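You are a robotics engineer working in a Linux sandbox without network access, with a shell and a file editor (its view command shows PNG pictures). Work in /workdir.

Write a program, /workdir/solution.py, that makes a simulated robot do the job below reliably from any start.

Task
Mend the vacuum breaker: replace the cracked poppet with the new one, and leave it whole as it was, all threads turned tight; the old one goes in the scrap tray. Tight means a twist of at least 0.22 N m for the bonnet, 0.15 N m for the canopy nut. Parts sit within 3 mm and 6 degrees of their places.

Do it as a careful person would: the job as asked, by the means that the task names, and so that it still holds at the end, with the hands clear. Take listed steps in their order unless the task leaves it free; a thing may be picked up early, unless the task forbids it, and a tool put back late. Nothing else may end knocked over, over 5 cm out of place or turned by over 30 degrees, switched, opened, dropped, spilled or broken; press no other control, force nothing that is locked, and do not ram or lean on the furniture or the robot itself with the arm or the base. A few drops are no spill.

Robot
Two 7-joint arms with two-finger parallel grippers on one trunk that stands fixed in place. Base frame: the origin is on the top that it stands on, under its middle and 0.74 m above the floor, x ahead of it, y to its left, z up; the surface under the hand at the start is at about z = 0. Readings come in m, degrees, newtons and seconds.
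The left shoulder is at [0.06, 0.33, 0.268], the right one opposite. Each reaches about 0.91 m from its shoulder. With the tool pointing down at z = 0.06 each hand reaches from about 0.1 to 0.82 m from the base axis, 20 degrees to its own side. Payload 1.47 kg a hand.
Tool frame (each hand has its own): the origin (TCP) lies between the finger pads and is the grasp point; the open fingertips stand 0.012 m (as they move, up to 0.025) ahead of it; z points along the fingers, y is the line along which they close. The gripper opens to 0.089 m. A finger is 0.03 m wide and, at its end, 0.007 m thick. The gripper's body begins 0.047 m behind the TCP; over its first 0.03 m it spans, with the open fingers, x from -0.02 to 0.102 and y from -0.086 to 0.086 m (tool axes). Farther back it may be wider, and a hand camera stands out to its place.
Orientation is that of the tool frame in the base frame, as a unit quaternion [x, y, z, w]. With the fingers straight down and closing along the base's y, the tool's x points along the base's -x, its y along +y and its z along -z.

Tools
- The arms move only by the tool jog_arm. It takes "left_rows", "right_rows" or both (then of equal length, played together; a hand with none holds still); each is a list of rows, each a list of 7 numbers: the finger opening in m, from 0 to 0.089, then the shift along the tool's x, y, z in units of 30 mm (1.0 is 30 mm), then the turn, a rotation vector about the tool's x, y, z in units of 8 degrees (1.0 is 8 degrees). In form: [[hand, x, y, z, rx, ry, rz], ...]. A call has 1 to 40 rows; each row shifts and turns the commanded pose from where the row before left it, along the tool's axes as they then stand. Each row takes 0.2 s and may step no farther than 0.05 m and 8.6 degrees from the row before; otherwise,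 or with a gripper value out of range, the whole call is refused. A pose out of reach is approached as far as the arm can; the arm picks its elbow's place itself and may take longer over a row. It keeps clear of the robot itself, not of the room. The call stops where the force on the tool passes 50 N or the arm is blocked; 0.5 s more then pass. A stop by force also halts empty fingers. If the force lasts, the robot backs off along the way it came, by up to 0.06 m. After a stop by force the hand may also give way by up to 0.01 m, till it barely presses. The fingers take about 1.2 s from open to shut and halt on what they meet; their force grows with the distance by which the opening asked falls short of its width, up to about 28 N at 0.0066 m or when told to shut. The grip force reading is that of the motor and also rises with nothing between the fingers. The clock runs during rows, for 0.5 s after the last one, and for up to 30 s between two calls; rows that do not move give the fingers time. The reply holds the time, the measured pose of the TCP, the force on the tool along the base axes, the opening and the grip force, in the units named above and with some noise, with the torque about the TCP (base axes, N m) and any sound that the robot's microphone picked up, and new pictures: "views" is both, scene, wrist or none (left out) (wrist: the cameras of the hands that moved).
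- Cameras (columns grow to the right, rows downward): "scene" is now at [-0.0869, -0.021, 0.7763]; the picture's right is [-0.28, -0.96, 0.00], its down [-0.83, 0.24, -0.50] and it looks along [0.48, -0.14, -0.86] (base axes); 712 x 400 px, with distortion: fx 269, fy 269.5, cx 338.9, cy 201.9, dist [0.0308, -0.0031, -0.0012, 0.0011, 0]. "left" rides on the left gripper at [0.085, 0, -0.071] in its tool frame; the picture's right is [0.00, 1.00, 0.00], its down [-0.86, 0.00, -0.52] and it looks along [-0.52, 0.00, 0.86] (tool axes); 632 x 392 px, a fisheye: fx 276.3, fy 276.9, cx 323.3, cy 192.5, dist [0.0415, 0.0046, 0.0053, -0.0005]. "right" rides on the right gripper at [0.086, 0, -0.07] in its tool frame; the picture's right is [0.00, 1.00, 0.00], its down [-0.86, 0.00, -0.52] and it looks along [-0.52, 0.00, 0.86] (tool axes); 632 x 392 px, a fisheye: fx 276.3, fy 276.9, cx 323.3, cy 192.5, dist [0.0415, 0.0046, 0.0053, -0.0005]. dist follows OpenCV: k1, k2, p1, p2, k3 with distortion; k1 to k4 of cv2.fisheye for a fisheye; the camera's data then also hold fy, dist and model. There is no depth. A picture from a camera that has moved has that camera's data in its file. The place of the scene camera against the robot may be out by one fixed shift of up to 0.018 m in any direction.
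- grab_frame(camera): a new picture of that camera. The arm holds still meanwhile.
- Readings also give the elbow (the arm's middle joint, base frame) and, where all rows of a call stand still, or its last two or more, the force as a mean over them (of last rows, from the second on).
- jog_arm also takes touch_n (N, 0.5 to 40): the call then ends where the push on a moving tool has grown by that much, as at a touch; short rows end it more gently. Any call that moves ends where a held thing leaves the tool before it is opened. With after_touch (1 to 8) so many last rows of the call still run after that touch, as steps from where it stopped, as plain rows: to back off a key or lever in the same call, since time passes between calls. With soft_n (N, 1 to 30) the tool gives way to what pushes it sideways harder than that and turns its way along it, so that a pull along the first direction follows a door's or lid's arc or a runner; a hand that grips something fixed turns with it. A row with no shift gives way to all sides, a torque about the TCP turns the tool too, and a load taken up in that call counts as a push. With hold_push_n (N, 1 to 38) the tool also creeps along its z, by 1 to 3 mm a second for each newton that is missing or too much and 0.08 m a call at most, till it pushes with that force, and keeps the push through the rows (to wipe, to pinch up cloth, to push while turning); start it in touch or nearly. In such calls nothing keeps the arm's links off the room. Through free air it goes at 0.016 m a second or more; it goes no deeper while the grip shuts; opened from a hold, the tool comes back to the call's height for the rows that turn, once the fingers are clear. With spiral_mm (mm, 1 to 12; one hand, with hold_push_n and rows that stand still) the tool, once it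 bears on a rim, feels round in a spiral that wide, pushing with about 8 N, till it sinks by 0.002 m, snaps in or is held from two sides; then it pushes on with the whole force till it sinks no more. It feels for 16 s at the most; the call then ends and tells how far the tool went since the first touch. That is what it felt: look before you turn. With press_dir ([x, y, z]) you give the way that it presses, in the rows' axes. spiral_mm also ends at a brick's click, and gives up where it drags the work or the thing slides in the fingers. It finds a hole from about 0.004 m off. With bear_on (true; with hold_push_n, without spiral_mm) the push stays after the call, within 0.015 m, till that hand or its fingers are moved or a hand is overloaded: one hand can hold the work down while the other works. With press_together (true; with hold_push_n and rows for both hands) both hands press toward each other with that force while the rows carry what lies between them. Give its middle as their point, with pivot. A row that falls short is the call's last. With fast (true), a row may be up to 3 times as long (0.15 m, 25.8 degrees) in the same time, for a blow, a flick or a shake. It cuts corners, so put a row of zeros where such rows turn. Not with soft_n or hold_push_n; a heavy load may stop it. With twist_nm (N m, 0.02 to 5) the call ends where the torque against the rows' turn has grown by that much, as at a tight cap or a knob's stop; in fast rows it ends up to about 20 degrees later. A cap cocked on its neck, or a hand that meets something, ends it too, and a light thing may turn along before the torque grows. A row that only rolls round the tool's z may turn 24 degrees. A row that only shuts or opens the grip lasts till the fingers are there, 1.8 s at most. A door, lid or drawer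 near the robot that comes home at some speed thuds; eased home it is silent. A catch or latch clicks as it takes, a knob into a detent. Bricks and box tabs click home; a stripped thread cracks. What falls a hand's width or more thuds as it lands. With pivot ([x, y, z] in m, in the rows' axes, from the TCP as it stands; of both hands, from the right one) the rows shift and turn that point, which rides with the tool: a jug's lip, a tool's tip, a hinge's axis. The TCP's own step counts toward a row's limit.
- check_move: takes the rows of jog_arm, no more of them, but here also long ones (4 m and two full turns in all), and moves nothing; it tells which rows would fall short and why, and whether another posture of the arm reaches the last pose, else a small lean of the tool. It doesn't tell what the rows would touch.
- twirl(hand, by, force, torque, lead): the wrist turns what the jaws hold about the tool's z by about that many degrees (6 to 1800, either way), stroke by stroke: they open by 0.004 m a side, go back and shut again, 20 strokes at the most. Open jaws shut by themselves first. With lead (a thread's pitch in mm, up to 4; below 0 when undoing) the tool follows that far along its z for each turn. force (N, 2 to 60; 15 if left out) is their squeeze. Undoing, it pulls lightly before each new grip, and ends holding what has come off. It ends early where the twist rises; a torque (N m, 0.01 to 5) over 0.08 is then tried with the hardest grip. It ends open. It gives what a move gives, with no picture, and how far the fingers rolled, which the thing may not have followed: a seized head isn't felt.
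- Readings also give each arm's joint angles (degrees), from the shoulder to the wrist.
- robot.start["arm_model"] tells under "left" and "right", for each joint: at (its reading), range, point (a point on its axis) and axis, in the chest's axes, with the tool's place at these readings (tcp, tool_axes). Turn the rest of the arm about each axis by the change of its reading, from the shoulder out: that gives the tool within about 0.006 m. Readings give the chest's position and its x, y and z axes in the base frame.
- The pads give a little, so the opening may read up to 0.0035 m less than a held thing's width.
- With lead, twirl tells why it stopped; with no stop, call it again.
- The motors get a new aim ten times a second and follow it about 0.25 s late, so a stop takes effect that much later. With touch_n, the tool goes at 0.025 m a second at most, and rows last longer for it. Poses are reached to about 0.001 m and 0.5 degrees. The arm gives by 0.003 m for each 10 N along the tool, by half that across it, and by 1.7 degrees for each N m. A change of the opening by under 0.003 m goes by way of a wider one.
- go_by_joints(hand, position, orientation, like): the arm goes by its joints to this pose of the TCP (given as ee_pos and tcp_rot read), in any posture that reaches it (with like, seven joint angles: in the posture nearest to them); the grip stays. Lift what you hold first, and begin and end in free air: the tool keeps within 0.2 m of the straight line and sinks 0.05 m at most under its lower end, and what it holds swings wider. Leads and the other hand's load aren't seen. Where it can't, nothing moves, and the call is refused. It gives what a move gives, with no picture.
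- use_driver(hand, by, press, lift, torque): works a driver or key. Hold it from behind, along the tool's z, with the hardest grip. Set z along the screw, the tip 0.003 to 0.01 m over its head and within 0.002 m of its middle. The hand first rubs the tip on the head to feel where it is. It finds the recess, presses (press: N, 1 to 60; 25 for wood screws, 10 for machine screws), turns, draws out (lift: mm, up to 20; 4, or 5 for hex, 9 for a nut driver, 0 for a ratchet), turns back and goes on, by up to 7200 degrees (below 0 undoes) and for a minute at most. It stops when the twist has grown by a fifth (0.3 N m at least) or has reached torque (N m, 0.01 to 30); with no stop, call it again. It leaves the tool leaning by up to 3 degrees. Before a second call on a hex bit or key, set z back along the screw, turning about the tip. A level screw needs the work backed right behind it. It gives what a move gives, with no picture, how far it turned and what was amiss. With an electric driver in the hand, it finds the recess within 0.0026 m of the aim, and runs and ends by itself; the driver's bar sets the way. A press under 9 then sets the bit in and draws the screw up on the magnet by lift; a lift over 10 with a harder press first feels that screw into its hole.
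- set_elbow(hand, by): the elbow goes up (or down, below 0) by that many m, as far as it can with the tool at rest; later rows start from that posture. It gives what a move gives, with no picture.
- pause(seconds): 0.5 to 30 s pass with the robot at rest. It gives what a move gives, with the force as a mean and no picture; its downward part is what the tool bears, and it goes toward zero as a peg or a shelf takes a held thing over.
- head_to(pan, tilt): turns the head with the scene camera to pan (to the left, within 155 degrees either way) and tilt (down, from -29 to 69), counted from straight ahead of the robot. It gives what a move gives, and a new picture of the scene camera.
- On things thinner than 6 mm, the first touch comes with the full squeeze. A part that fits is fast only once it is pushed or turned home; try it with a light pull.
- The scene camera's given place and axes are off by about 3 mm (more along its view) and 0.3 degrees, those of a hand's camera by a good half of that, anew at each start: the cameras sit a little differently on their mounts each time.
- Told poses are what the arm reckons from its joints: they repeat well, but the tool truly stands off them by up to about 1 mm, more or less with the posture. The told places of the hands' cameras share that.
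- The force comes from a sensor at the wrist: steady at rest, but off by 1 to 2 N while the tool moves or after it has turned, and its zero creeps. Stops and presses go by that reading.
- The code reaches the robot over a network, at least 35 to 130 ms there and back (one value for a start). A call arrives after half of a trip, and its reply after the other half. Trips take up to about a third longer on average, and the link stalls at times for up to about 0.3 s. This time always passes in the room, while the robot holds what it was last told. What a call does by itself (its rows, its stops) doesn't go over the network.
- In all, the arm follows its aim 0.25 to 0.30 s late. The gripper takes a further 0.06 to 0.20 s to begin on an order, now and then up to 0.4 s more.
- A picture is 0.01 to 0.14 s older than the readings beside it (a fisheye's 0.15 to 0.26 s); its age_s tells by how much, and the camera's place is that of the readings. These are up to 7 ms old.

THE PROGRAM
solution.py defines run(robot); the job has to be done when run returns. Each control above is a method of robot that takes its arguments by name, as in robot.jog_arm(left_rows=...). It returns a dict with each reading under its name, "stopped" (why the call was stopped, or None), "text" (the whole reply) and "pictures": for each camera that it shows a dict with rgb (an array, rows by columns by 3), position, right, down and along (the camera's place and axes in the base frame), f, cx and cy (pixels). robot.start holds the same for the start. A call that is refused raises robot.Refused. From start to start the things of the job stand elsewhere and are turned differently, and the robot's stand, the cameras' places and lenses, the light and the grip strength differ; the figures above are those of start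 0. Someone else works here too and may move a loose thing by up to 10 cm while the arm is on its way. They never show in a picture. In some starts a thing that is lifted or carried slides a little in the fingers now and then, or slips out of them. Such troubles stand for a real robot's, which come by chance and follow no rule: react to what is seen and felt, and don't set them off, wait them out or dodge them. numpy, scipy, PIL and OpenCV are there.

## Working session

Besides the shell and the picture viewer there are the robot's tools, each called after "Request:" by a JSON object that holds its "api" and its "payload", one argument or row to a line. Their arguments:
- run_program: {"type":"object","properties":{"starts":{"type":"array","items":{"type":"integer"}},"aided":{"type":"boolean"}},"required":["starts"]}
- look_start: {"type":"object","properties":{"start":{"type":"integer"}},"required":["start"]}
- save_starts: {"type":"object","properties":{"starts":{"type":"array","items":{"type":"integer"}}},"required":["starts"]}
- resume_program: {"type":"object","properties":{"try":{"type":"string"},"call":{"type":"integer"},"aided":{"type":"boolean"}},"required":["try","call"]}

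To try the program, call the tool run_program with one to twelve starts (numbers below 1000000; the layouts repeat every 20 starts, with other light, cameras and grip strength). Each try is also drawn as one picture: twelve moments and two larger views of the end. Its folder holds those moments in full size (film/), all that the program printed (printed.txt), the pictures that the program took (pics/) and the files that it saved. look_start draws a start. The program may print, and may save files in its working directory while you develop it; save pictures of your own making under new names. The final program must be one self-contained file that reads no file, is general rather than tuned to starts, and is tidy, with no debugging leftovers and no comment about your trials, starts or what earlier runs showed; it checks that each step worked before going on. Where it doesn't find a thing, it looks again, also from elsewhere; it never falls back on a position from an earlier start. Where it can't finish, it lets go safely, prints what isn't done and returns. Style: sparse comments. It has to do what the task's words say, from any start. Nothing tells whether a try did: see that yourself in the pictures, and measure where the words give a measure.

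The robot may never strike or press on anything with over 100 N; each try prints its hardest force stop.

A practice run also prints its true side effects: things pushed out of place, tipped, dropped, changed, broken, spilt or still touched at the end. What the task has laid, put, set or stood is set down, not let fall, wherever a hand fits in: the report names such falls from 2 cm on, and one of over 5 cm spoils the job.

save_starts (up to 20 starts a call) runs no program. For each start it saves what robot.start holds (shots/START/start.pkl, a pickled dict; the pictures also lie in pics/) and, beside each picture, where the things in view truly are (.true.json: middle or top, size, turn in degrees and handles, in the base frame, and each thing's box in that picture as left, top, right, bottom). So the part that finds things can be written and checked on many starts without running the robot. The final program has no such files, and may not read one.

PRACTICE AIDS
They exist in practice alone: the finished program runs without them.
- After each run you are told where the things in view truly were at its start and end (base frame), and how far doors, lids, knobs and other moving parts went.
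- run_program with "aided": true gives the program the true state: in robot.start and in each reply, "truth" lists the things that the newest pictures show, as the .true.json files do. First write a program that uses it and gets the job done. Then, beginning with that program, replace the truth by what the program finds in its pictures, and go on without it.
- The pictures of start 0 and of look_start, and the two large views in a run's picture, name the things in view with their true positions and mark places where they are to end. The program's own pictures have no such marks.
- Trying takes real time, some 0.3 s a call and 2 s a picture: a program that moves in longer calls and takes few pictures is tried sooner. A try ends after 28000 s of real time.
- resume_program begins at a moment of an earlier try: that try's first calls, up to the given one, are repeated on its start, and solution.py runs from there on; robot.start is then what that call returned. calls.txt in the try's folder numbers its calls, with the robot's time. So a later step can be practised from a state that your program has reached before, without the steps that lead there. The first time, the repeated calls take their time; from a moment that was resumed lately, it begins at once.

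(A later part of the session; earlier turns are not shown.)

```bash
cd /workdir && wc -l src/*.py w_log.py w_drop.py && cat src/a_parts.py src/b_view.py
```

```text
  195 src/a_parts.py
   92 src/b_view.py
  205 src/c_fit.py
   65 src/d_bench.py
  160 src/e_arm.py
  419 src/f_hand.py
  255 src/g_job.py
   97 w_log.py
   66 w_drop.py
 1554 total
"""Replaces the poppet of the vacuum breaker with the left arm, guided by its hand camera."""
import re
from collections import Counter, namedtuple
from copy import copy
from dataclasses import dataclass, replace
from functools import lru_cache
from itertools import product

import cv2
import numpy as np
from scipy import ndimage
from scipy.optimize import minimize
from scipy.spatial.transform import Rotation

UP = np.array([0.0, 0.0, 1.0])
FLAT = 1 - UP
WIDE = 0.089
CAMERA = np.array([0.085, 0.0, -0.071])
BODY_RADIUS, RIM, STUD = 0.031, 0.116, 0.173
TRAY_HALF, TRAY_FLOOR, TRAY_TOP = np.array([0.055, 0.045]), 0.004, 0.028

Pose = namedtuple("Pose", "foot axis")
Tray = namedtuple("Tray", "centre yaw")
Find = namedtuple("Find", "score pose colour edge")
Aim = namedtuple("Aim", "position roll pitch", defaults=[0.0])
Option = namedtuple("Option", "aim opening cost by_rim", defaults=[0, False])


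@dataclass(frozen=True)
class Part:
    """A turned part as a stack of drums; heights count from its foot."""

    name: str
    drums: tuple  # radius, bottom, top, tint; the fingers take the second
    rings: tuple  # round edges: radius, height, weight
    hold: float  # height of the fingertips
    seat: float  # height of its foot in the whole breaker
    leans: tuple = ()  # how its axis leans when it has fallen over
    pitch: float = 0.0
    thread: float = 0.0  # degrees from free to tight
    torque: float = 0.0

    @property
    def radius(self):
        return max(drum[0] for drum in self.drums)

    @property
    def height(self):
        return max(drum[2] for drum in self.drums)

    @property
    def width(self):
        return 2 * self.drums[1][0]

    @property
    def entry(self):
        """The height of its foot as it first meets the breaker."""
        return STUD if self.seat > RIM else RIM

    def level(self, undone):
        """The height of its foot when it is so many degrees from tight."""
        return self.seat + np.clip(undone, 0, self.thread) / 360 * self.pitch


def poppet(name, tint, seal):
    drums = (0.0225, 0.001, 0.008, tint), (0.007, 0.008, 0.056, tint), (0.0053, 0.056, 0.058, tint), (0.0215, 0, 0.001, seal)
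    rings = (0.0215, 0, 0.4), (0.0225, 0.001, 0.4), (0.0225, 0.008, 1), (0.007, 0.056, 0.7), (0.0053, 0.058, 0.7)
    return Part(name, drums, rings, hold=0.04, seat=0.075, leans=(108,))


NUT = Part("canopy nut", drums=((0.011, 0, 0.0055, "pale"), (0.0147, 0.0055, 0.015, "pale")),
           rings=((0.0147, 0.0055, 0.7), (0.0147, 0.015, 1), (0.0041, 0.015, 1.5)),
           hold=0.0025, seat=0.159, leans=(90, 180), pitch=0.00125, thread=2160, torque=0.28)
CANOPY = Part("canopy", drums=((0.042, 0, 0.0208, "brass"), (0.013, 0.0208, 0.038, "brass")),
              rings=((0.042, 0, 0.7), (0.042, 0.0208, 1), (0.0128, 0.038, 0.7), (0.0045, 0.038, 1.5)),
              hold=0.026, seat=0.121, leans=(149, 180))
BONNET = Part("bonnet", drums=((0.023, 0, 0.011, "black"), (0.0275, 0.011, 0.0345, "black"), (0.004, 0.0345, 0.068, "pale")),
              rings=((0.0275, 0.011, 1), (0.0275, 0.0345, 1), (0.0255, 0.037, 0.5), (0.0041, 0.037, 1), (0.0033, 0.068, 0.3)),
              hold=0.016, seat=0.105, leans=(90, 125), pitch=0.002, thread=1080, torque=0.4)
OLD = poppet("cracked poppet", "brown", "black")
NEW = poppet("new poppet", "pale", "red")
WHOLE = Part("vacuum breaker", drums=((0.03, 0.04, 0.121, "brass"), (0.042, 0.121, 0.142, "brass"),
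                                      (0.0147, 0.164, 0.174, "pale")),
             rings=((0.042, 0.142, 1), (0.0147, 0.174, 2), (0.0043, 0.174, 1)), hold=0, seat=0)


class Trouble(Exception):
    """A step did not work out."""


def wrap(angle):
    return (angle + 180) % 360 - 180


def unit(vector):
    return vector / (np.linalg.norm(vector, axis=-1, keepdims=True) + 1e-12)


def lean(axis):
    return np.degrees(np.arccos(np.clip(axis[2], -1, 1)))


def on_its_side(pose):
    return 30 < lean(pose.axis) < 170


def standing_pitch(axis):
    """The pitch of the tool at which an axis given in the tool frame points up."""
    return np.degrees(np.arctan2(-axis[0], -axis[2]))


def merit(find):
    return find.score


def frame(axis):
    side = unit(np.cross(axis, [1, 0, 0] if abs(axis[0]) < 0.9 else [0, 1, 0]))
    return np.column_stack([np.cross(side, axis), side, axis])


def lattice(*ranges):
    return np.stack(np.meshgrid(*ranges, indexing="ij"), -1).astype(float)


def circle(radius, height, count):
    angles = np.arange(count) * 2 * np.pi / count
    return np.column_stack([radius * np.cos(angles), radius * np.sin(angles), np.full(count, height)])


def disc(centre, radius, spacing=0.003):
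    steps = np.arange(-int(radius / spacing), int(radius / spacing) + 1) * spacing
    offsets = lattice(steps, steps, [0]).reshape(-1, 3)
    return centre + offsets[np.linalg.norm(offsets, axis=1) <= radius]


def apart(a, b):
    """The distance as seen from above."""
    return np.linalg.norm((a - b)[..., :2], axis=-1)


def surface(part, pose):
    rings = [circle(radius * share, height, 40) for radius, bottom, top, _ in part.drums
             for height in np.linspace(bottom, top, 6) for share in np.linspace(1, 0, 2 + int(radius / 0.005))]
    return pose.foot + np.vstack(rings) @ frame(pose.axis).T


def rim_of(part, pose):
    """For a part on its side: an upright stand-in for gripping the crest of its rim, and the pose of that."""
    length = max(top for radius, _, top, _ in part.drums if radius == part.radius)
    crest = pose.foot + pose.axis * length / 2 + (part.radius - 0.006) * unit(UP - pose.axis[2] * pose.axis)
    drums = (part.height, 0, 0.002, None), (length / 2 + 0.0015, 0, crest[2] + 0.006, None)
    return replace(part, drums=drums, hold=crest[2] - 0.006), Pose(crest * FLAT, UP)


def tray_corners(tray):
    corners = lattice(*np.outer(TRAY_HALF, [-1, 1]), [0, TRAY_TOP]).reshape(-1, 3)
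    return tray.centre + Rotation.from_euler("z", tray.yaw, degrees=True).apply(corners)


def tray_depth(tray, points):
    """How far the points lie within the tray's outline, seen from above."""
    local = (points - tray.centre) @ Rotation.from_euler("z", tray.yaw, degrees=True).as_matrix()
    return np.min(TRAY_HALF - np.abs(local[..., :2]), axis=-1)


def fingertip(opening):
    """How far the fingertips stand ahead of the TCP; they swing on links."""
    return np.sqrt(0.055 ** 2 - (opening / 2 - 0.009) ** 2) - 0.030


def hand_blocks(opening):
    """The gripper as convex blocks, each by two sections: z, x from, x to, y from, y to."""
    tip, gap = fingertip(opening), opening / 2
    finger = [(tip, -0.015, 0.015, gap, gap + 0.007),
              (tip - 0.036, -0.016, 0.016, gap, gap + 0.016),
              (tip - 0.058, -0.017, 0.017, gap, gap + 0.036),
              (-0.09, -0.018, 0.018, 0.01, 0.05)]
    other = [(z, x0, x1, -y1, -y0) for z, x0, x1, y0, y1 in finger]
    palm = [(-0.047, -0.02, 0.02, -0.05, 0.05), (-0.1, -0.038, 0.038, -0.055, 0.055),
            (-0.3, -0.06, 0.06, -0.06, 0.06)]
    camera = [(-0.06, 0.06, 0.102, -0.025, 0.025), (-0.12, 0.02, 0.12, -0.03, 0.03)]
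    return [np.array(pair) for piece in (finger, other, palm, camera) for pair in zip(piece, piece[1:])]


def block_points(block, spacing):
    def steps(a, b):
        return np.linspace(a, b, 2 + int(np.max(np.abs(b - a)) / spacing))

    return np.vstack([lattice(steps(x0, x1), steps(y0, y1), [z]).reshape(-1, 3)
                      for z, x0, x1, y0, y1 in steps(*block)])


@lru_cache(maxsize=16)
def hand_points(opening):
    return np.vstack([block_points(block, 0.012) for block in hand_blocks(opening)])


def ramp(value, zero, one):
    return np.clip((value - zero) / (one - zero), 0, 1).astype(np.float32)


def band(value, zero, low, high, end):
    return ramp(value, zero, low) * ramp(value, end, high)


def classify(rgb):
    """How likely each pixel is of each tint, judged against the green mat; shade leaves greenness as it is."""
    red, light, blue = np.moveaxis(np.log(cv2.GaussianBlur(rgb, (0, 0), 1.2) + 4), -1, 0)
    green, warm = light - 0.6 * red - 0.4 * blue, red - blue
    mat = ndimage.binary_erosion((light > np.log(35)) & (green > 0.07) & (np.abs(warm) < 0.4), iterations=3)
    levels = 0.13, 0.05, np.log(100)
    if mat.sum() > 500:
        levels = np.median(green[mat]), np.percentile(warm[mat], 20), np.percentile(light[mat], 80)
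    green, warm, light = green - levels[0], warm - levels[1], light - levels[2]
    unshaded = warm + 0.22 * np.clip(light, -1.3, 0)
    grey = band(green, -0.26, -0.18, -0.08, -0.045) * band(warm, -0.25, -0.12, 0.5, 0.65)
    glare = ramp(rgb[..., 0], 225, 250)
    return {
        "pale": grey * ramp(light, -1.3, -0.7),
        "black": np.maximum(grey * ramp(light, 0.2, -0.3), ramp(light, -1.4, -1.8)),
        "brass": np.maximum(ramp(green, -0.09, -0.04) * ramp(unshaded, 0.25, 0.4), 0.6 * glare),
        "brown": band(green, -0.32, -0.22, -0.06, -0.02) * ramp(warm, 0.35, 0.5),
        "red": ramp(green, -0.22, -0.34) * ramp(warm, 0.1, 0.3),
        "mat": ramp(green, -0.085, -0.055) * ramp(np.abs(unshaded), 0.27, 0.17) * band(light, -2, -1.7, 0.5, 0.65),
    }


class View:
    """A picture of the hand camera with its colour classes and its edges."""

    def __init__(self, reading):
        picture = reading["pictures"]["left"]
        self.rgb = np.asarray(picture["rgb"], np.float32)
        self.origin = np.array(picture["position"], float)
        left, _, right = np.linalg.svd([picture["right"], picture["down"], picture["along"]])
        self.axes = left @ right
        self.focal = np.array([picture["f"], picture["fy"]])
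        self.centre = np.array([picture["cx"], picture["cy"]])
        self.dist = picture["dist"]
        self.tool = Rotation.from_quat(reading["left_tcp_rot"]).as_matrix()
        self.tints = classify(self.rgb)
        self.tensors = {}
        rows, columns = np.indices(self.rgb.shape[:2])
        self.clear = np.float32(np.hypot(columns - self.centre[0], rows - self.centre[1]) < 0.49 * self.rgb.shape[1])
        for block in hand_blocks(reading["left_opening"])[:7]:
            self.paint(self.clear, reading["left_ee_pos"] + block_points(block, 0.02) @ self.tool.T, 0)

    def correct(self, on_hand, in_room):
        self.origin = self.origin + self.tool @ on_hand + in_room
        return self

    def project(self, points):
        x, y, z = np.moveaxis((points - self.origin) @ self.axes.T, -1, 0)
        radius = np.hypot(x, y) + 1e-12
        angle = np.arctan2(radius, z)
        k, square = self.dist, angle * angle
        gain = angle * (1 + square * (k[0] + square * (k[1] + square * (k[2] + square * k[3])))) / radius
        return np.stack([x * gain, y * gain], -1) * self.focal + self.centre

    @staticmethod
    def sample(image, pixels):
        flat = np.clip(pixels, -9, 9999).astype(np.float32).reshape(1, -1, 2)
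        values = [cv2.remap(image, flat[:, i:i + 30000], None, cv2.INTER_LINEAR)[0]
                  for i in range(0, flat.shape[1], 30000)]
        return np.concatenate(values).reshape(pixels.shape[:-1] + image.shape[2:])

    def at(self, image, points):
        return self.sample(image, self.project(points))

    def paint(self, image, points, value):
        hull = cv2.convexHull(np.clip(self.project(points), -3000, 3000).astype(np.int32))
        cv2.fillConvexPoly(image, hull, value)
        cv2.polylines(image, [hull], True, value, 5)

    def without(self, points):
        """The same view, blind where the given thing stands."""
        other = copy(self)
        other.clear = self.clear.copy()
        self.paint(other.clear, points, 0)
        return other

    def tensor(self, blur):
        if blur not in self.tensors:
            image = cv2.GaussianBlur(np.log(self.rgb + 20), (0, 0), blur)
            dx, dy = cv2.Scharr(image, -1, 1, 0) / 32, cv2.Scharr(image, -1, 0, 1) / 32
            self.tensors[blur] = np.dstack([(dx * dx).mean(2), (dx * dy).mean(2), (dy * dy).mean(2)])
        return self.tensors[blur]
```

```bash
cd /workdir && cat src/c_fit.py src/d_bench.py
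```

```text
def cast(part, eye, targets):
    """Rays from the eye through the targets, in the part's frame: depth, drum and flatness of what each hits."""
    rays = targets - eye
    a, b = np.sum(rays[:, :2] ** 2, 1) + 1e-12, rays[:, :2] @ eye[:2]
    depths, flats = [], []
    for radius, bottom, top, _ in part.drums:
        root = np.sqrt(np.maximum(b * b - a * (eye[:2] @ eye[:2] - radius ** 2), 0))
        near, far = np.sort(np.subtract([[bottom], [top]], eye[2]) / (rays[:, 2] + 1e-12), 0)
        enter, leave = np.maximum(near, (-b - root) / a), np.minimum(far, (-b + root) / a)
        depths.append(np.where(enter < leave, enter, np.inf))
        flats.append(enter == near)
    drum = np.argmin(depths, 0)
    return np.min(depths, 0), drum, np.choose(drum, flats)


def edge_strength(view, points, tangents, blur):
    pixels = view.project(points)
    u, v = unit(view.project(points + 1e-4 * tangents) - pixels).T
    xx, xy, yy = view.sample(view.tensor(blur), pixels).T
    across = xx * v * v - 2 * xy * u * v + yy * u * u
    strength = np.sqrt(np.maximum(2 * across - xx - yy, 0)) * np.hypot(blur, 0.8)
    return strength / (strength + 0.06)


class Sketch:
    """What a part would look like in one view; it stays valid for poses nearby."""

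    def __init__(self, part, pose, view):
        self.view = view
        self.axes = frame(pose.axis)
        eye = (view.origin - pose.foot) @ self.axes
        self.draw_edges(part, eye)
        self.draw_patches(part, eye)
        self.edge_weights *= view.at(view.clear, pose.foot + self.edges)

    def draw_edges(self, part, eye):
        points, tangents, weights = [], [], []
        for radius, height, weight in part.rings:
            ring = circle(radius, height, int(20 + 1200 * radius))
            points += [ring]
            tangents += [np.cross(UP, ring) / radius]
            weights += [weight] * len(ring)
        for radius, bottom, top, _ in part.drums:
            spread = np.arccos(min(radius / (np.hypot(*eye[:2]) + 1e-9), 1))
            for angle in np.arctan2(eye[1], eye[0]) + np.array([-spread, spread]):
                line = lattice([radius * np.cos(angle)], [radius * np.sin(angle)],
                               np.arange(bottom + 0.002, top, 0.004)).reshape(-1, 3)
                points += [line]
                tangents += [np.tile(UP, (len(line), 1))]
                weights += [min(spread, 1)] * len(line)
        points = np.vstack(points)
        seen = cast(part, eye, points)[0] > 0.997
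        self.edges, self.tangents = points[seen] @ self.axes.T, np.vstack(tangents)[seen] @ self.axes.T
        self.edge_weights = np.array(weights, float)[seen]

    def draw_patches(self, part, eye):
        middle = part.height / 2 * UP
        steps = np.linspace(-1.3, 1.3, 26) * np.hypot(part.radius, part.height / 2)
        points = middle + lattice(steps, steps, [0]).reshape(-1, 3) @ frame(unit(eye - middle)).T
        depth, drum, flat = cast(part, eye, points)
        inside = np.isfinite(depth)
        border = ndimage.binary_dilation(inside.reshape(26, 26), iterations=3).ravel() & ~inside
        hits = eye + (points - eye)[inside] * depth[inside, None]
        normals = np.where(flat[inside, None], np.sign(eye - hits) * UP, unit(hits * (1 - UP)))
        self.inside, self.border = hits @ self.axes.T, points[border] @ self.axes.T
        self.weights = 0.2 + np.maximum(normals @ self.axes[2], 0)  # upright sides mirror the mat
        self.tints = np.array([drum[3] for drum in part.drums])[drum[inside]]

    def colour_match(self, feet):
        """For each place: how well the part's colours fill its shape and end there, and the share in view."""
        view = self.view
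        inner, outer = view.project(feet[:, None] + self.inside), view.project(feet[:, None] + self.border)
        shown, around = view.sample(view.clear, inner) * self.weights, view.sample(view.clear, outer)
        filled = spilt = 0
        for tint in set(self.tints):
            own = self.tints == tint
            filled += np.sum(shown[:, own] * view.sample(view.tints[tint], inner[:, own]), 1)
            spilt += np.average(own, weights=self.weights) * np.sum(around * view.sample(view.tints[tint], outer), 1)
        match = filled / (shown.sum(1) + 1e-6) * (1 - spilt / (around.sum(1) + 1e-6))
        return match, shown.sum(1) / self.weights.sum()

    def edge_match(self, foot, blur, turn=np.eye(3)):
        strength = edge_strength(self.view, foot + self.edges @ turn.T, self.tangents @ turn.T, blur)
        return strength @ self.edge_weights / (self.edge_weights.sum() + 5)


def climb(score, size, step=1.5, blurs=(2.4, 0.8)):
    """Maximises score(values, blur) from zero, first on blurred edges and then on sharp ones."""
    values = np.zeros(size)
    for blur in blurs:
        simplex = values + np.vstack([np.zeros(size), np.eye(size)]) * step * blur / 2.4
        values = minimize(lambda trial: -score(trial, blur), values, method="Nelder-Mead",
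                          options={"initial_simplex": simplex, "xatol": 0.04, "fatol": 1e-3}).x
    return values


def calibrate(views, breaker):
    """The breaker's axis and the error of the camera's place, from views all round the whole breaker."""
    sketches = [(Sketch(part, Pose(breaker + part.seat * UP, UP), view), part)
                for view in views for part in (NUT, CANOPY)]

    def score(values, blur):
        axis, shift = breaker + [*values[:2] / 1000, 0], values[2:] / 1000
        return np.mean([sketch.edge_match(axis + part.seat * UP - sketch.view.tool @ shift, blur)
                        for sketch, part in sketches])

    values = climb(score, 5)
    return breaker + [*values[:2] / 1000, 0], values[2:] / 1000


def colour_score(sketches, feet):
    match, shown = np.swapaxes([sketch.colour_match(feet) for sketch in sketches], 0, 1)
    return np.sum(match * shown ** 2, 0) / (np.sum(shown ** 2, 0) + 0.05)


def refine(part, views, pose, shifts=np.eye(3)[:2], turns=(), step=2.0, blurs=(2.4, 0.8)):
    """Fits the part's edges, letting it shift along and turn about the given directions."""
    moves = np.array([[*shift / 1000, 0, 0, 0] for shift in shifts] + [[0, 0, 0, *turn / 30] for turn in turns])
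    sketches = [Sketch(part, pose, view) for view in views]
    weights = np.array([sketch.edge_weights.sum() for sketch in sketches]) + 1e-6
    middle = pose.axis * part.height / 2

    def placed(values):
        move = values @ moves
        turn = cv2.Rodrigues(move[3:])[0]
        return pose.foot + move[:3] + middle - turn @ middle, turn

    def score(values, blur):
        foot, turn = placed(values)
        return np.average([sketch.edge_match(foot, blur, turn) for sketch in sketches], weights=weights)

    values = climb(score, len(moves), step, blurs)
    foot, turn = placed(values)
    pose = Pose(foot, turn @ pose.axis)
    colour, edge = colour_score([Sketch(part, pose, view) for view in views], foot[None])[0], score(values, 0.8)
    return Find(edge * (colour + 0.15), pose, colour, edge)


def scan(part, views, feet, axis=UP, count=3):
    """The best few of the places by colour, as (score, pose)."""
    radius, _, top, _ = max(part.drums)
    core = circle(0.65 * radius, top, 8) @ frame(axis).T
    hints = [view.at(np.max([view.tints[drum[3]] for drum in part.drums], 0) * view.clear, feet[:, None] + core).mean(1)
             for view in views]
    feet = feet[np.max(hints, 0) > 0.25]
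    scores = np.zeros(len(feet))
    tiles = np.floor((feet - feet.min(0, initial=9))[:, :2] / 0.05) @ [1, 1000]
    for tile in np.unique(tiles):
        here = tiles == tile
        pose = Pose(feet[here].mean(0), axis)
        scores[here] = colour_score([Sketch(part, pose, view) for view in views], feet[here])
    best = []
    while len(best) < count and scores.max(initial=0) > 0.1:
        foot = feet[scores.argmax()]
        best.append((scores.max(), Pose(foot, axis)))
        scores[np.linalg.norm(feet - foot, axis=1) < 0.6 * part.radius] = 0
    return best


def upright_fits(part, views, feet, count=3):
    return [refine(part, views, pose) for _, pose in scan(part, views, feet, UP, count)]


def fallen_poses(part):
    """The ways in which the part can lie, with its middle over the origin."""
    for angle in part.leans:
        for heading in range(0, 360 if angle < 180 else 1, 20):
            axis = Rotation.from_euler("yz", [angle, heading], degrees=True).apply(UP)
            points = surface(part, Pose(np.zeros(3), axis))
            yield Pose(-points.mean(0) * FLAT - points[:, 2].min() * UP, axis)


def fit_resting(part, views, pose):
    return refine(part, views, pose, turns=[UP] if 10 < lean(pose.axis) < 170 else [])


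def fit_propped(part, views, pose):
    """Lets the part rise and lean, as where it lies on something."""
    find = refine(part, views, pose, np.eye(3), frame(pose.axis).T[:2], 3.0)
    rise = surface(part, find.pose)[:, 2] - surface(part, pose)[:, 2].min()
    plain = rise.min() < 0.004 and abs(lean(find.pose.axis) - lean(pose.axis)) < 7
    return find._replace(score=0) if plain or rise.min() < -0.004 else find


def fit_held(part, view, pose):
    """Between the pads a part can only slide and tip in their plane."""
    sideways, across, along = view.tool.T
    sketch = Sketch(part, pose, view)
    feet = [pose.foot + x * sideways + z * along
            for x in np.arange(-0.01, 0.0101, 0.001) for z in np.arange(-0.009, 0.0141, 0.001)]
    foot = max(feet, key=lambda trial: sketch.edge_match(trial, 0.8))
    slid = refine(part, [view], pose._replace(foot=foot), [sideways, along], [across], 1.5, [0.8])
    steady = refine(part, [view], pose, [sideways], (), 1.5, [0.8])
    same = np.linalg.norm(slid.pose.foot - steady.pose.foot) < 0.0022 and slid.pose.axis @ pose.axis > 0.999
    return steady if same or steady.edge > slid.edge else slid


def fit_on_axis(part, views, pose):
    """The part on the breaker's axis, at or above the given height."""
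    sketches = [Sketch(part, pose, view) for view in views]
    feet = pose.foot + np.arange(-0.004, 0.02, 0.001)[:, None] * UP
    foot = max(feet, key=lambda trial: sum(sketch.edge_match(trial, 0.8) for sketch in sketches))
    return refine(part, views, pose._replace(foot=foot), np.eye(3), (), 1.5, [0.8])


class Bench:
    """A chart of the bench top: a cell is free where the mat shows in enough pictures."""

    CELL = 0.005
    CORNER = np.array([-0.15, -0.7])

    def __init__(self):
        self.cells = lattice(np.arange(self.CORNER[0], 0.8, self.CELL),
                             np.arange(self.CORNER[1], 0.6, self.CELL), [0])[:, :, 0]
        self.heights = np.zeros(self.cells.shape[:2], np.float32)

    def chart(self, views, known):
        """Leaves out the known things. The wider a covered patch, the taller it is taken to be."""
        votes, layers = 0, np.array([self.cells, self.cells + 0.03 * UP])
        for view in views:
            mat = view.tints["mat"] - 0.4
            for points in known:
                view.paint(mat, points, 0.05)
            votes = votes + view.at(mat * view.clear, layers)
        covered = ndimage.binary_opening(votes.min(0) <= 0, border_value=1)
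        depth = self.distance(~covered)
        broad, wide = (self.distance(depth > size) < size for size in (0.035, 0.075))
        steep = np.minimum(0.02 + 2.7 * self.distance(~wide), 0.27)
        self.heights = np.select([wide, broad, covered], [steep, 0.1, 0.055]).astype(np.float32)

    def around(self, point, radius):
        return apart(self.cells, point) <= radius

    def patch(self, point):
        """The covered cells that hang together round the point."""
        labels = ndimage.label(((self.heights > 0) | self.around(point, 0.045)) & self.around(point, 0.13))[0]
        return labels == labels[self.index(point)]

    def index(self, points):
        index = np.rint((points[..., :2] - self.CORNER) / self.CELL).astype(int)
        return tuple(np.moveaxis(np.clip(index, 0, np.array(self.heights.shape) - 1), -1, 0))

    def distance(self, marked):
        if not marked.any():
            return np.full(marked.shape, np.inf)
        return ndimage.distance_transform_edt(~marked) * self.CELL

    def widen(self, heights, margin):
        steps = np.arange(-round(margin / self.CELL), round(margin / self.CELL) + 1) * self.CELL
        return cv2.dilate(heights, (np.hypot(*np.meshgrid(steps, steps)) < margin + 0.002).astype(np.uint8))

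    def find_tray(self, views):
        rim = self.cells + 0.9 * TRAY_TOP * UP
        shown = sum(view.at(view.clear, rim) for view in views)
        red = sum(view.at(view.tints["red"] * view.clear, rim) for view in views)
        steps = np.arange(-18, 19) * self.CELL
        best = (0.45, None)
        for yaw in range(0, 180, 10):
            depth = tray_depth(Tray(0, yaw), lattice(steps, steps, [0])[:, :, 0])
            inner, outer = (np.float32(np.abs(depth - middle) < 0.008) for middle in (0.008, -0.012))
            filled, spilt = (cv2.filter2D(red, -1, zone) / (cv2.filter2D(shown, -1, zone) + 15) for zone in (inner, outer))
            scores = filled - spilt
            if scores.max() > best[0]:
                best = (scores.max(), Tray(self.best(scores), yaw))
        return best[1]

    def best(self, scores):
        return self.cells[np.unravel_index(scores.argmax(), scores.shape)]
```

```bash
cd /workdir && cat src/e_arm.py
```

```text
def raised(aim, height):
    return aim._replace(position=aim.position + height * UP)


def forward_kinematics(start, hand, angles):
    model = start["arm_model"][hand]
    position, axes = np.array(model["tcp"], float), np.array(model["tool_axes"], float)
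    for angle, at, point, axis in reversed(list(zip(angles, model["at"], model["point"], model["axis"]))):
        turn = Rotation.from_rotvec(np.radians(angle - at) * np.array(axis))
        position, axes = turn.apply(position - point) + point, turn.apply(axes)
    chest = np.array(start["chest axes"])
    return start["chest position"] + position @ chest, Rotation.from_matrix((axes @ chest).T)


class Arm:
    """The left arm. An aim's roll is about its last joint's angle; its pitch tips the camera side down."""

    UPPER_ARM, FOREARM, CRANK, HAND = 0.298, 0.351, 0.076, 0.247
    KINK = 12.7

    def __init__(self, robot):
        self.robot = robot
        self.reading = robot.start
        self.shoulder = np.add(robot.start["chest position"], robot.start["arm_model"]["left"]["point"][1])
        self.grip = WIDE
        self.ordered = self.position, self.rotation

    @property
    def position(self):
        return np.array(self.reading["left_ee_pos"], float)

    @property
    def rotation(self):
        return Rotation.from_quat(self.reading["left_tcp_rot"])

    @property
    def opening(self):
        return self.reading["left_opening"]

    @property
    def twist(self):
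        return self.reading["left_torque"][2]

    @property
    def aim(self):
        position, rotation = self.ordered
        _, across, along = rotation.as_matrix().T
        yaw = np.degrees(np.arctan2(-across[0], across[1]))
        pitch = np.degrees(np.arctan2(along @ np.cross(across, UP), -along[2]))
        return Aim(position, self.roll_for(yaw, position), pitch)

    def roll_for(self, yaw, position):
        x, y, _ = position - self.shoulder
        return wrap(yaw - np.degrees(np.arctan2(y, x)) - 180)

    def rotation_of(self, aim):
        yaw = aim.roll - self.roll_for(0, aim.position)
        return Rotation.from_euler("ZY", [yaw, 180 - aim.pitch], degrees=True)

    def backed(self, aim, distance):
        return aim._replace(position=aim.position - distance * self.rotation_of(aim).apply(UP))

    def wrist(self, aim):
        """The place of the sixth joint and its bend with the elbow up; no bend means out of reach."""
        along, outward = self.rotation_of(aim).apply(UP), unit((aim.position - self.shoulder) * FLAT)
        place = aim.position - self.HAND * along - self.CRANK * unit(outward - (outward @ along) * along)
        span = np.linalg.norm(place - self.shoulder)
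        if not 0.1 < span < self.UPPER_ARM + self.FOREARM - 0.003:
            return place, 0
        slope = (np.arccos((span ** 2 + self.FOREARM ** 2 - self.UPPER_ARM ** 2) / (2 * span * self.FOREARM))
                 - np.arcsin((place - self.shoulder)[2] / span))
        return place, np.degrees(np.arctan2(-along[2], along @ outward) - slope) - self.KINK

    def line(self, start, goal, step=0.04):
        length = np.linalg.norm(goal.position - start.position)
        swing = wrap(self.roll_for(0, goal.position) - self.roll_for(0, start.position))
        turn = np.hypot(abs(goal.roll - start.roll - swing) + 0.5 * abs(swing), goal.pitch - start.pitch)
        count = int(max(length / step, turn / 7.8)) + 1
        return [Aim(*(a + (b - a) * (i + 1) / count for a, b in zip(start, goal))) for i in range(count)]

    def chain(self, corners, step=0.04):
        return [aim for start, goal in zip(corners, corners[1:]) for aim in self.line(start, goal, step)]

    def rows(self, aims):
        (position, rotation), rows = self.ordered, []
        for aim in aims:
            back, rotation = rotation.inv(), self.rotation_of(aim)
            shift, turn = back.apply(aim.position - position), np.degrees((back * rotation).as_rotvec())
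            rows.append([float(value) for value in (self.grip, *shift / 0.03, *turn / 8)])
            position = aim.position
        return rows

    def jog(self, rows, **options):
        """Plays the rows and tells why they were cut short, if they were."""
        for i in range(0, len(rows), 40):
            self.reading = self.robot.jog_arm(left_rows=rows[i:i + 40], **options)
            self.track(rows[i:i + 40], "hold_push_n" in options)
            if self.reading["stopped"]:
                break
        return self.reading["stopped"]

    def track(self, rows, pressed):
        """Rows count from the ordered pose, which the measured one only scatters around."""
        position, rotation = self.ordered
        for row in np.array(rows):
            position = position + rotation.apply(0.03 * row[1:4])
            rotation = rotation * Rotation.from_rotvec(np.radians(8 * row[4:]))
        stopped = self.reading["stopped"] or ""
        if stopped or pressed:
            position = position * FLAT + self.position * UP
        error = self.position - position
        astray = np.any(np.abs(error) > [0.0025, 0.0025, 0.008]) or (rotation.inv() * self.rotation).magnitude() > 0.06
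        if astray or stopped and "row's line" not in stopped:
            position, rotation = self.position, self.rotation
        self.ordered = position, rotation

    def trim(self):
        """In free air, draws the reckoned order a little toward the measured pose."""
        position, rotation = self.ordered
        turn = (rotation.inv() * self.rotation).as_rotvec()
        self.ordered = position + 0.3 * (self.position - position), rotation * Rotation.from_rotvec(0.3 * turn)

    def rest(self, count=1, **options):
        self.jog([[float(self.grip), 0, 0, 0, 0, 0, 0]] * count, **options)

        if opening != self.grip:
            self.grip = opening
            self.rest()

    def shortfalls(self, aims):
        """Those of the aims that the arm would not reach on its way along them."""
        sparse = aims[::-1][::len(aims) // 40 + 1][::-1]
        try:
            text = self.robot.check_move(left_rows=self.rows(sparse))["text"]
        except self.robot.Refused:
            return sparse
        if "every row is in reach" in text:
            return []
        listed = re.search(r"short: rows? ([\d, ]+) \(", text)
        return [sparse[int(row) - 1] for row in listed[1].split(",")] if listed else sparse

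    def move(self, goal, step=0.04, **options):
        return self.jog(self.rows(self.line(self.aim, goal, step)), **options)

    def miss(self, goal):
        """The distance from the goal, with a degree counted as a millimetre."""
        turn = (self.rotation.inv() * self.rotation_of(goal)).magnitude()
        return max(np.linalg.norm(self.position - goal.position), np.degrees(turn) / 1000)

    def turn(self, angle, pitch=0.0, rate=23, pull=0.0, **options):
        """Rolls about the tool's axis, anticlockwise from above, rising by the pitch for each turn."""
        count = int(abs(angle) / rate) + 1
        grip, step = float(self.grip), float(angle / count)
        rows = [[grip, 0, 0, -pitch * step / 360 / 0.03, 0, 0, -step / 8]] * count
        if pull:
            rows += [[grip, 0, 0, -share * pull / 0.03, 0, 0, 0] for share in (0, 0.5, 0.5, 0)]
        return self.jog(rows, **options)
```

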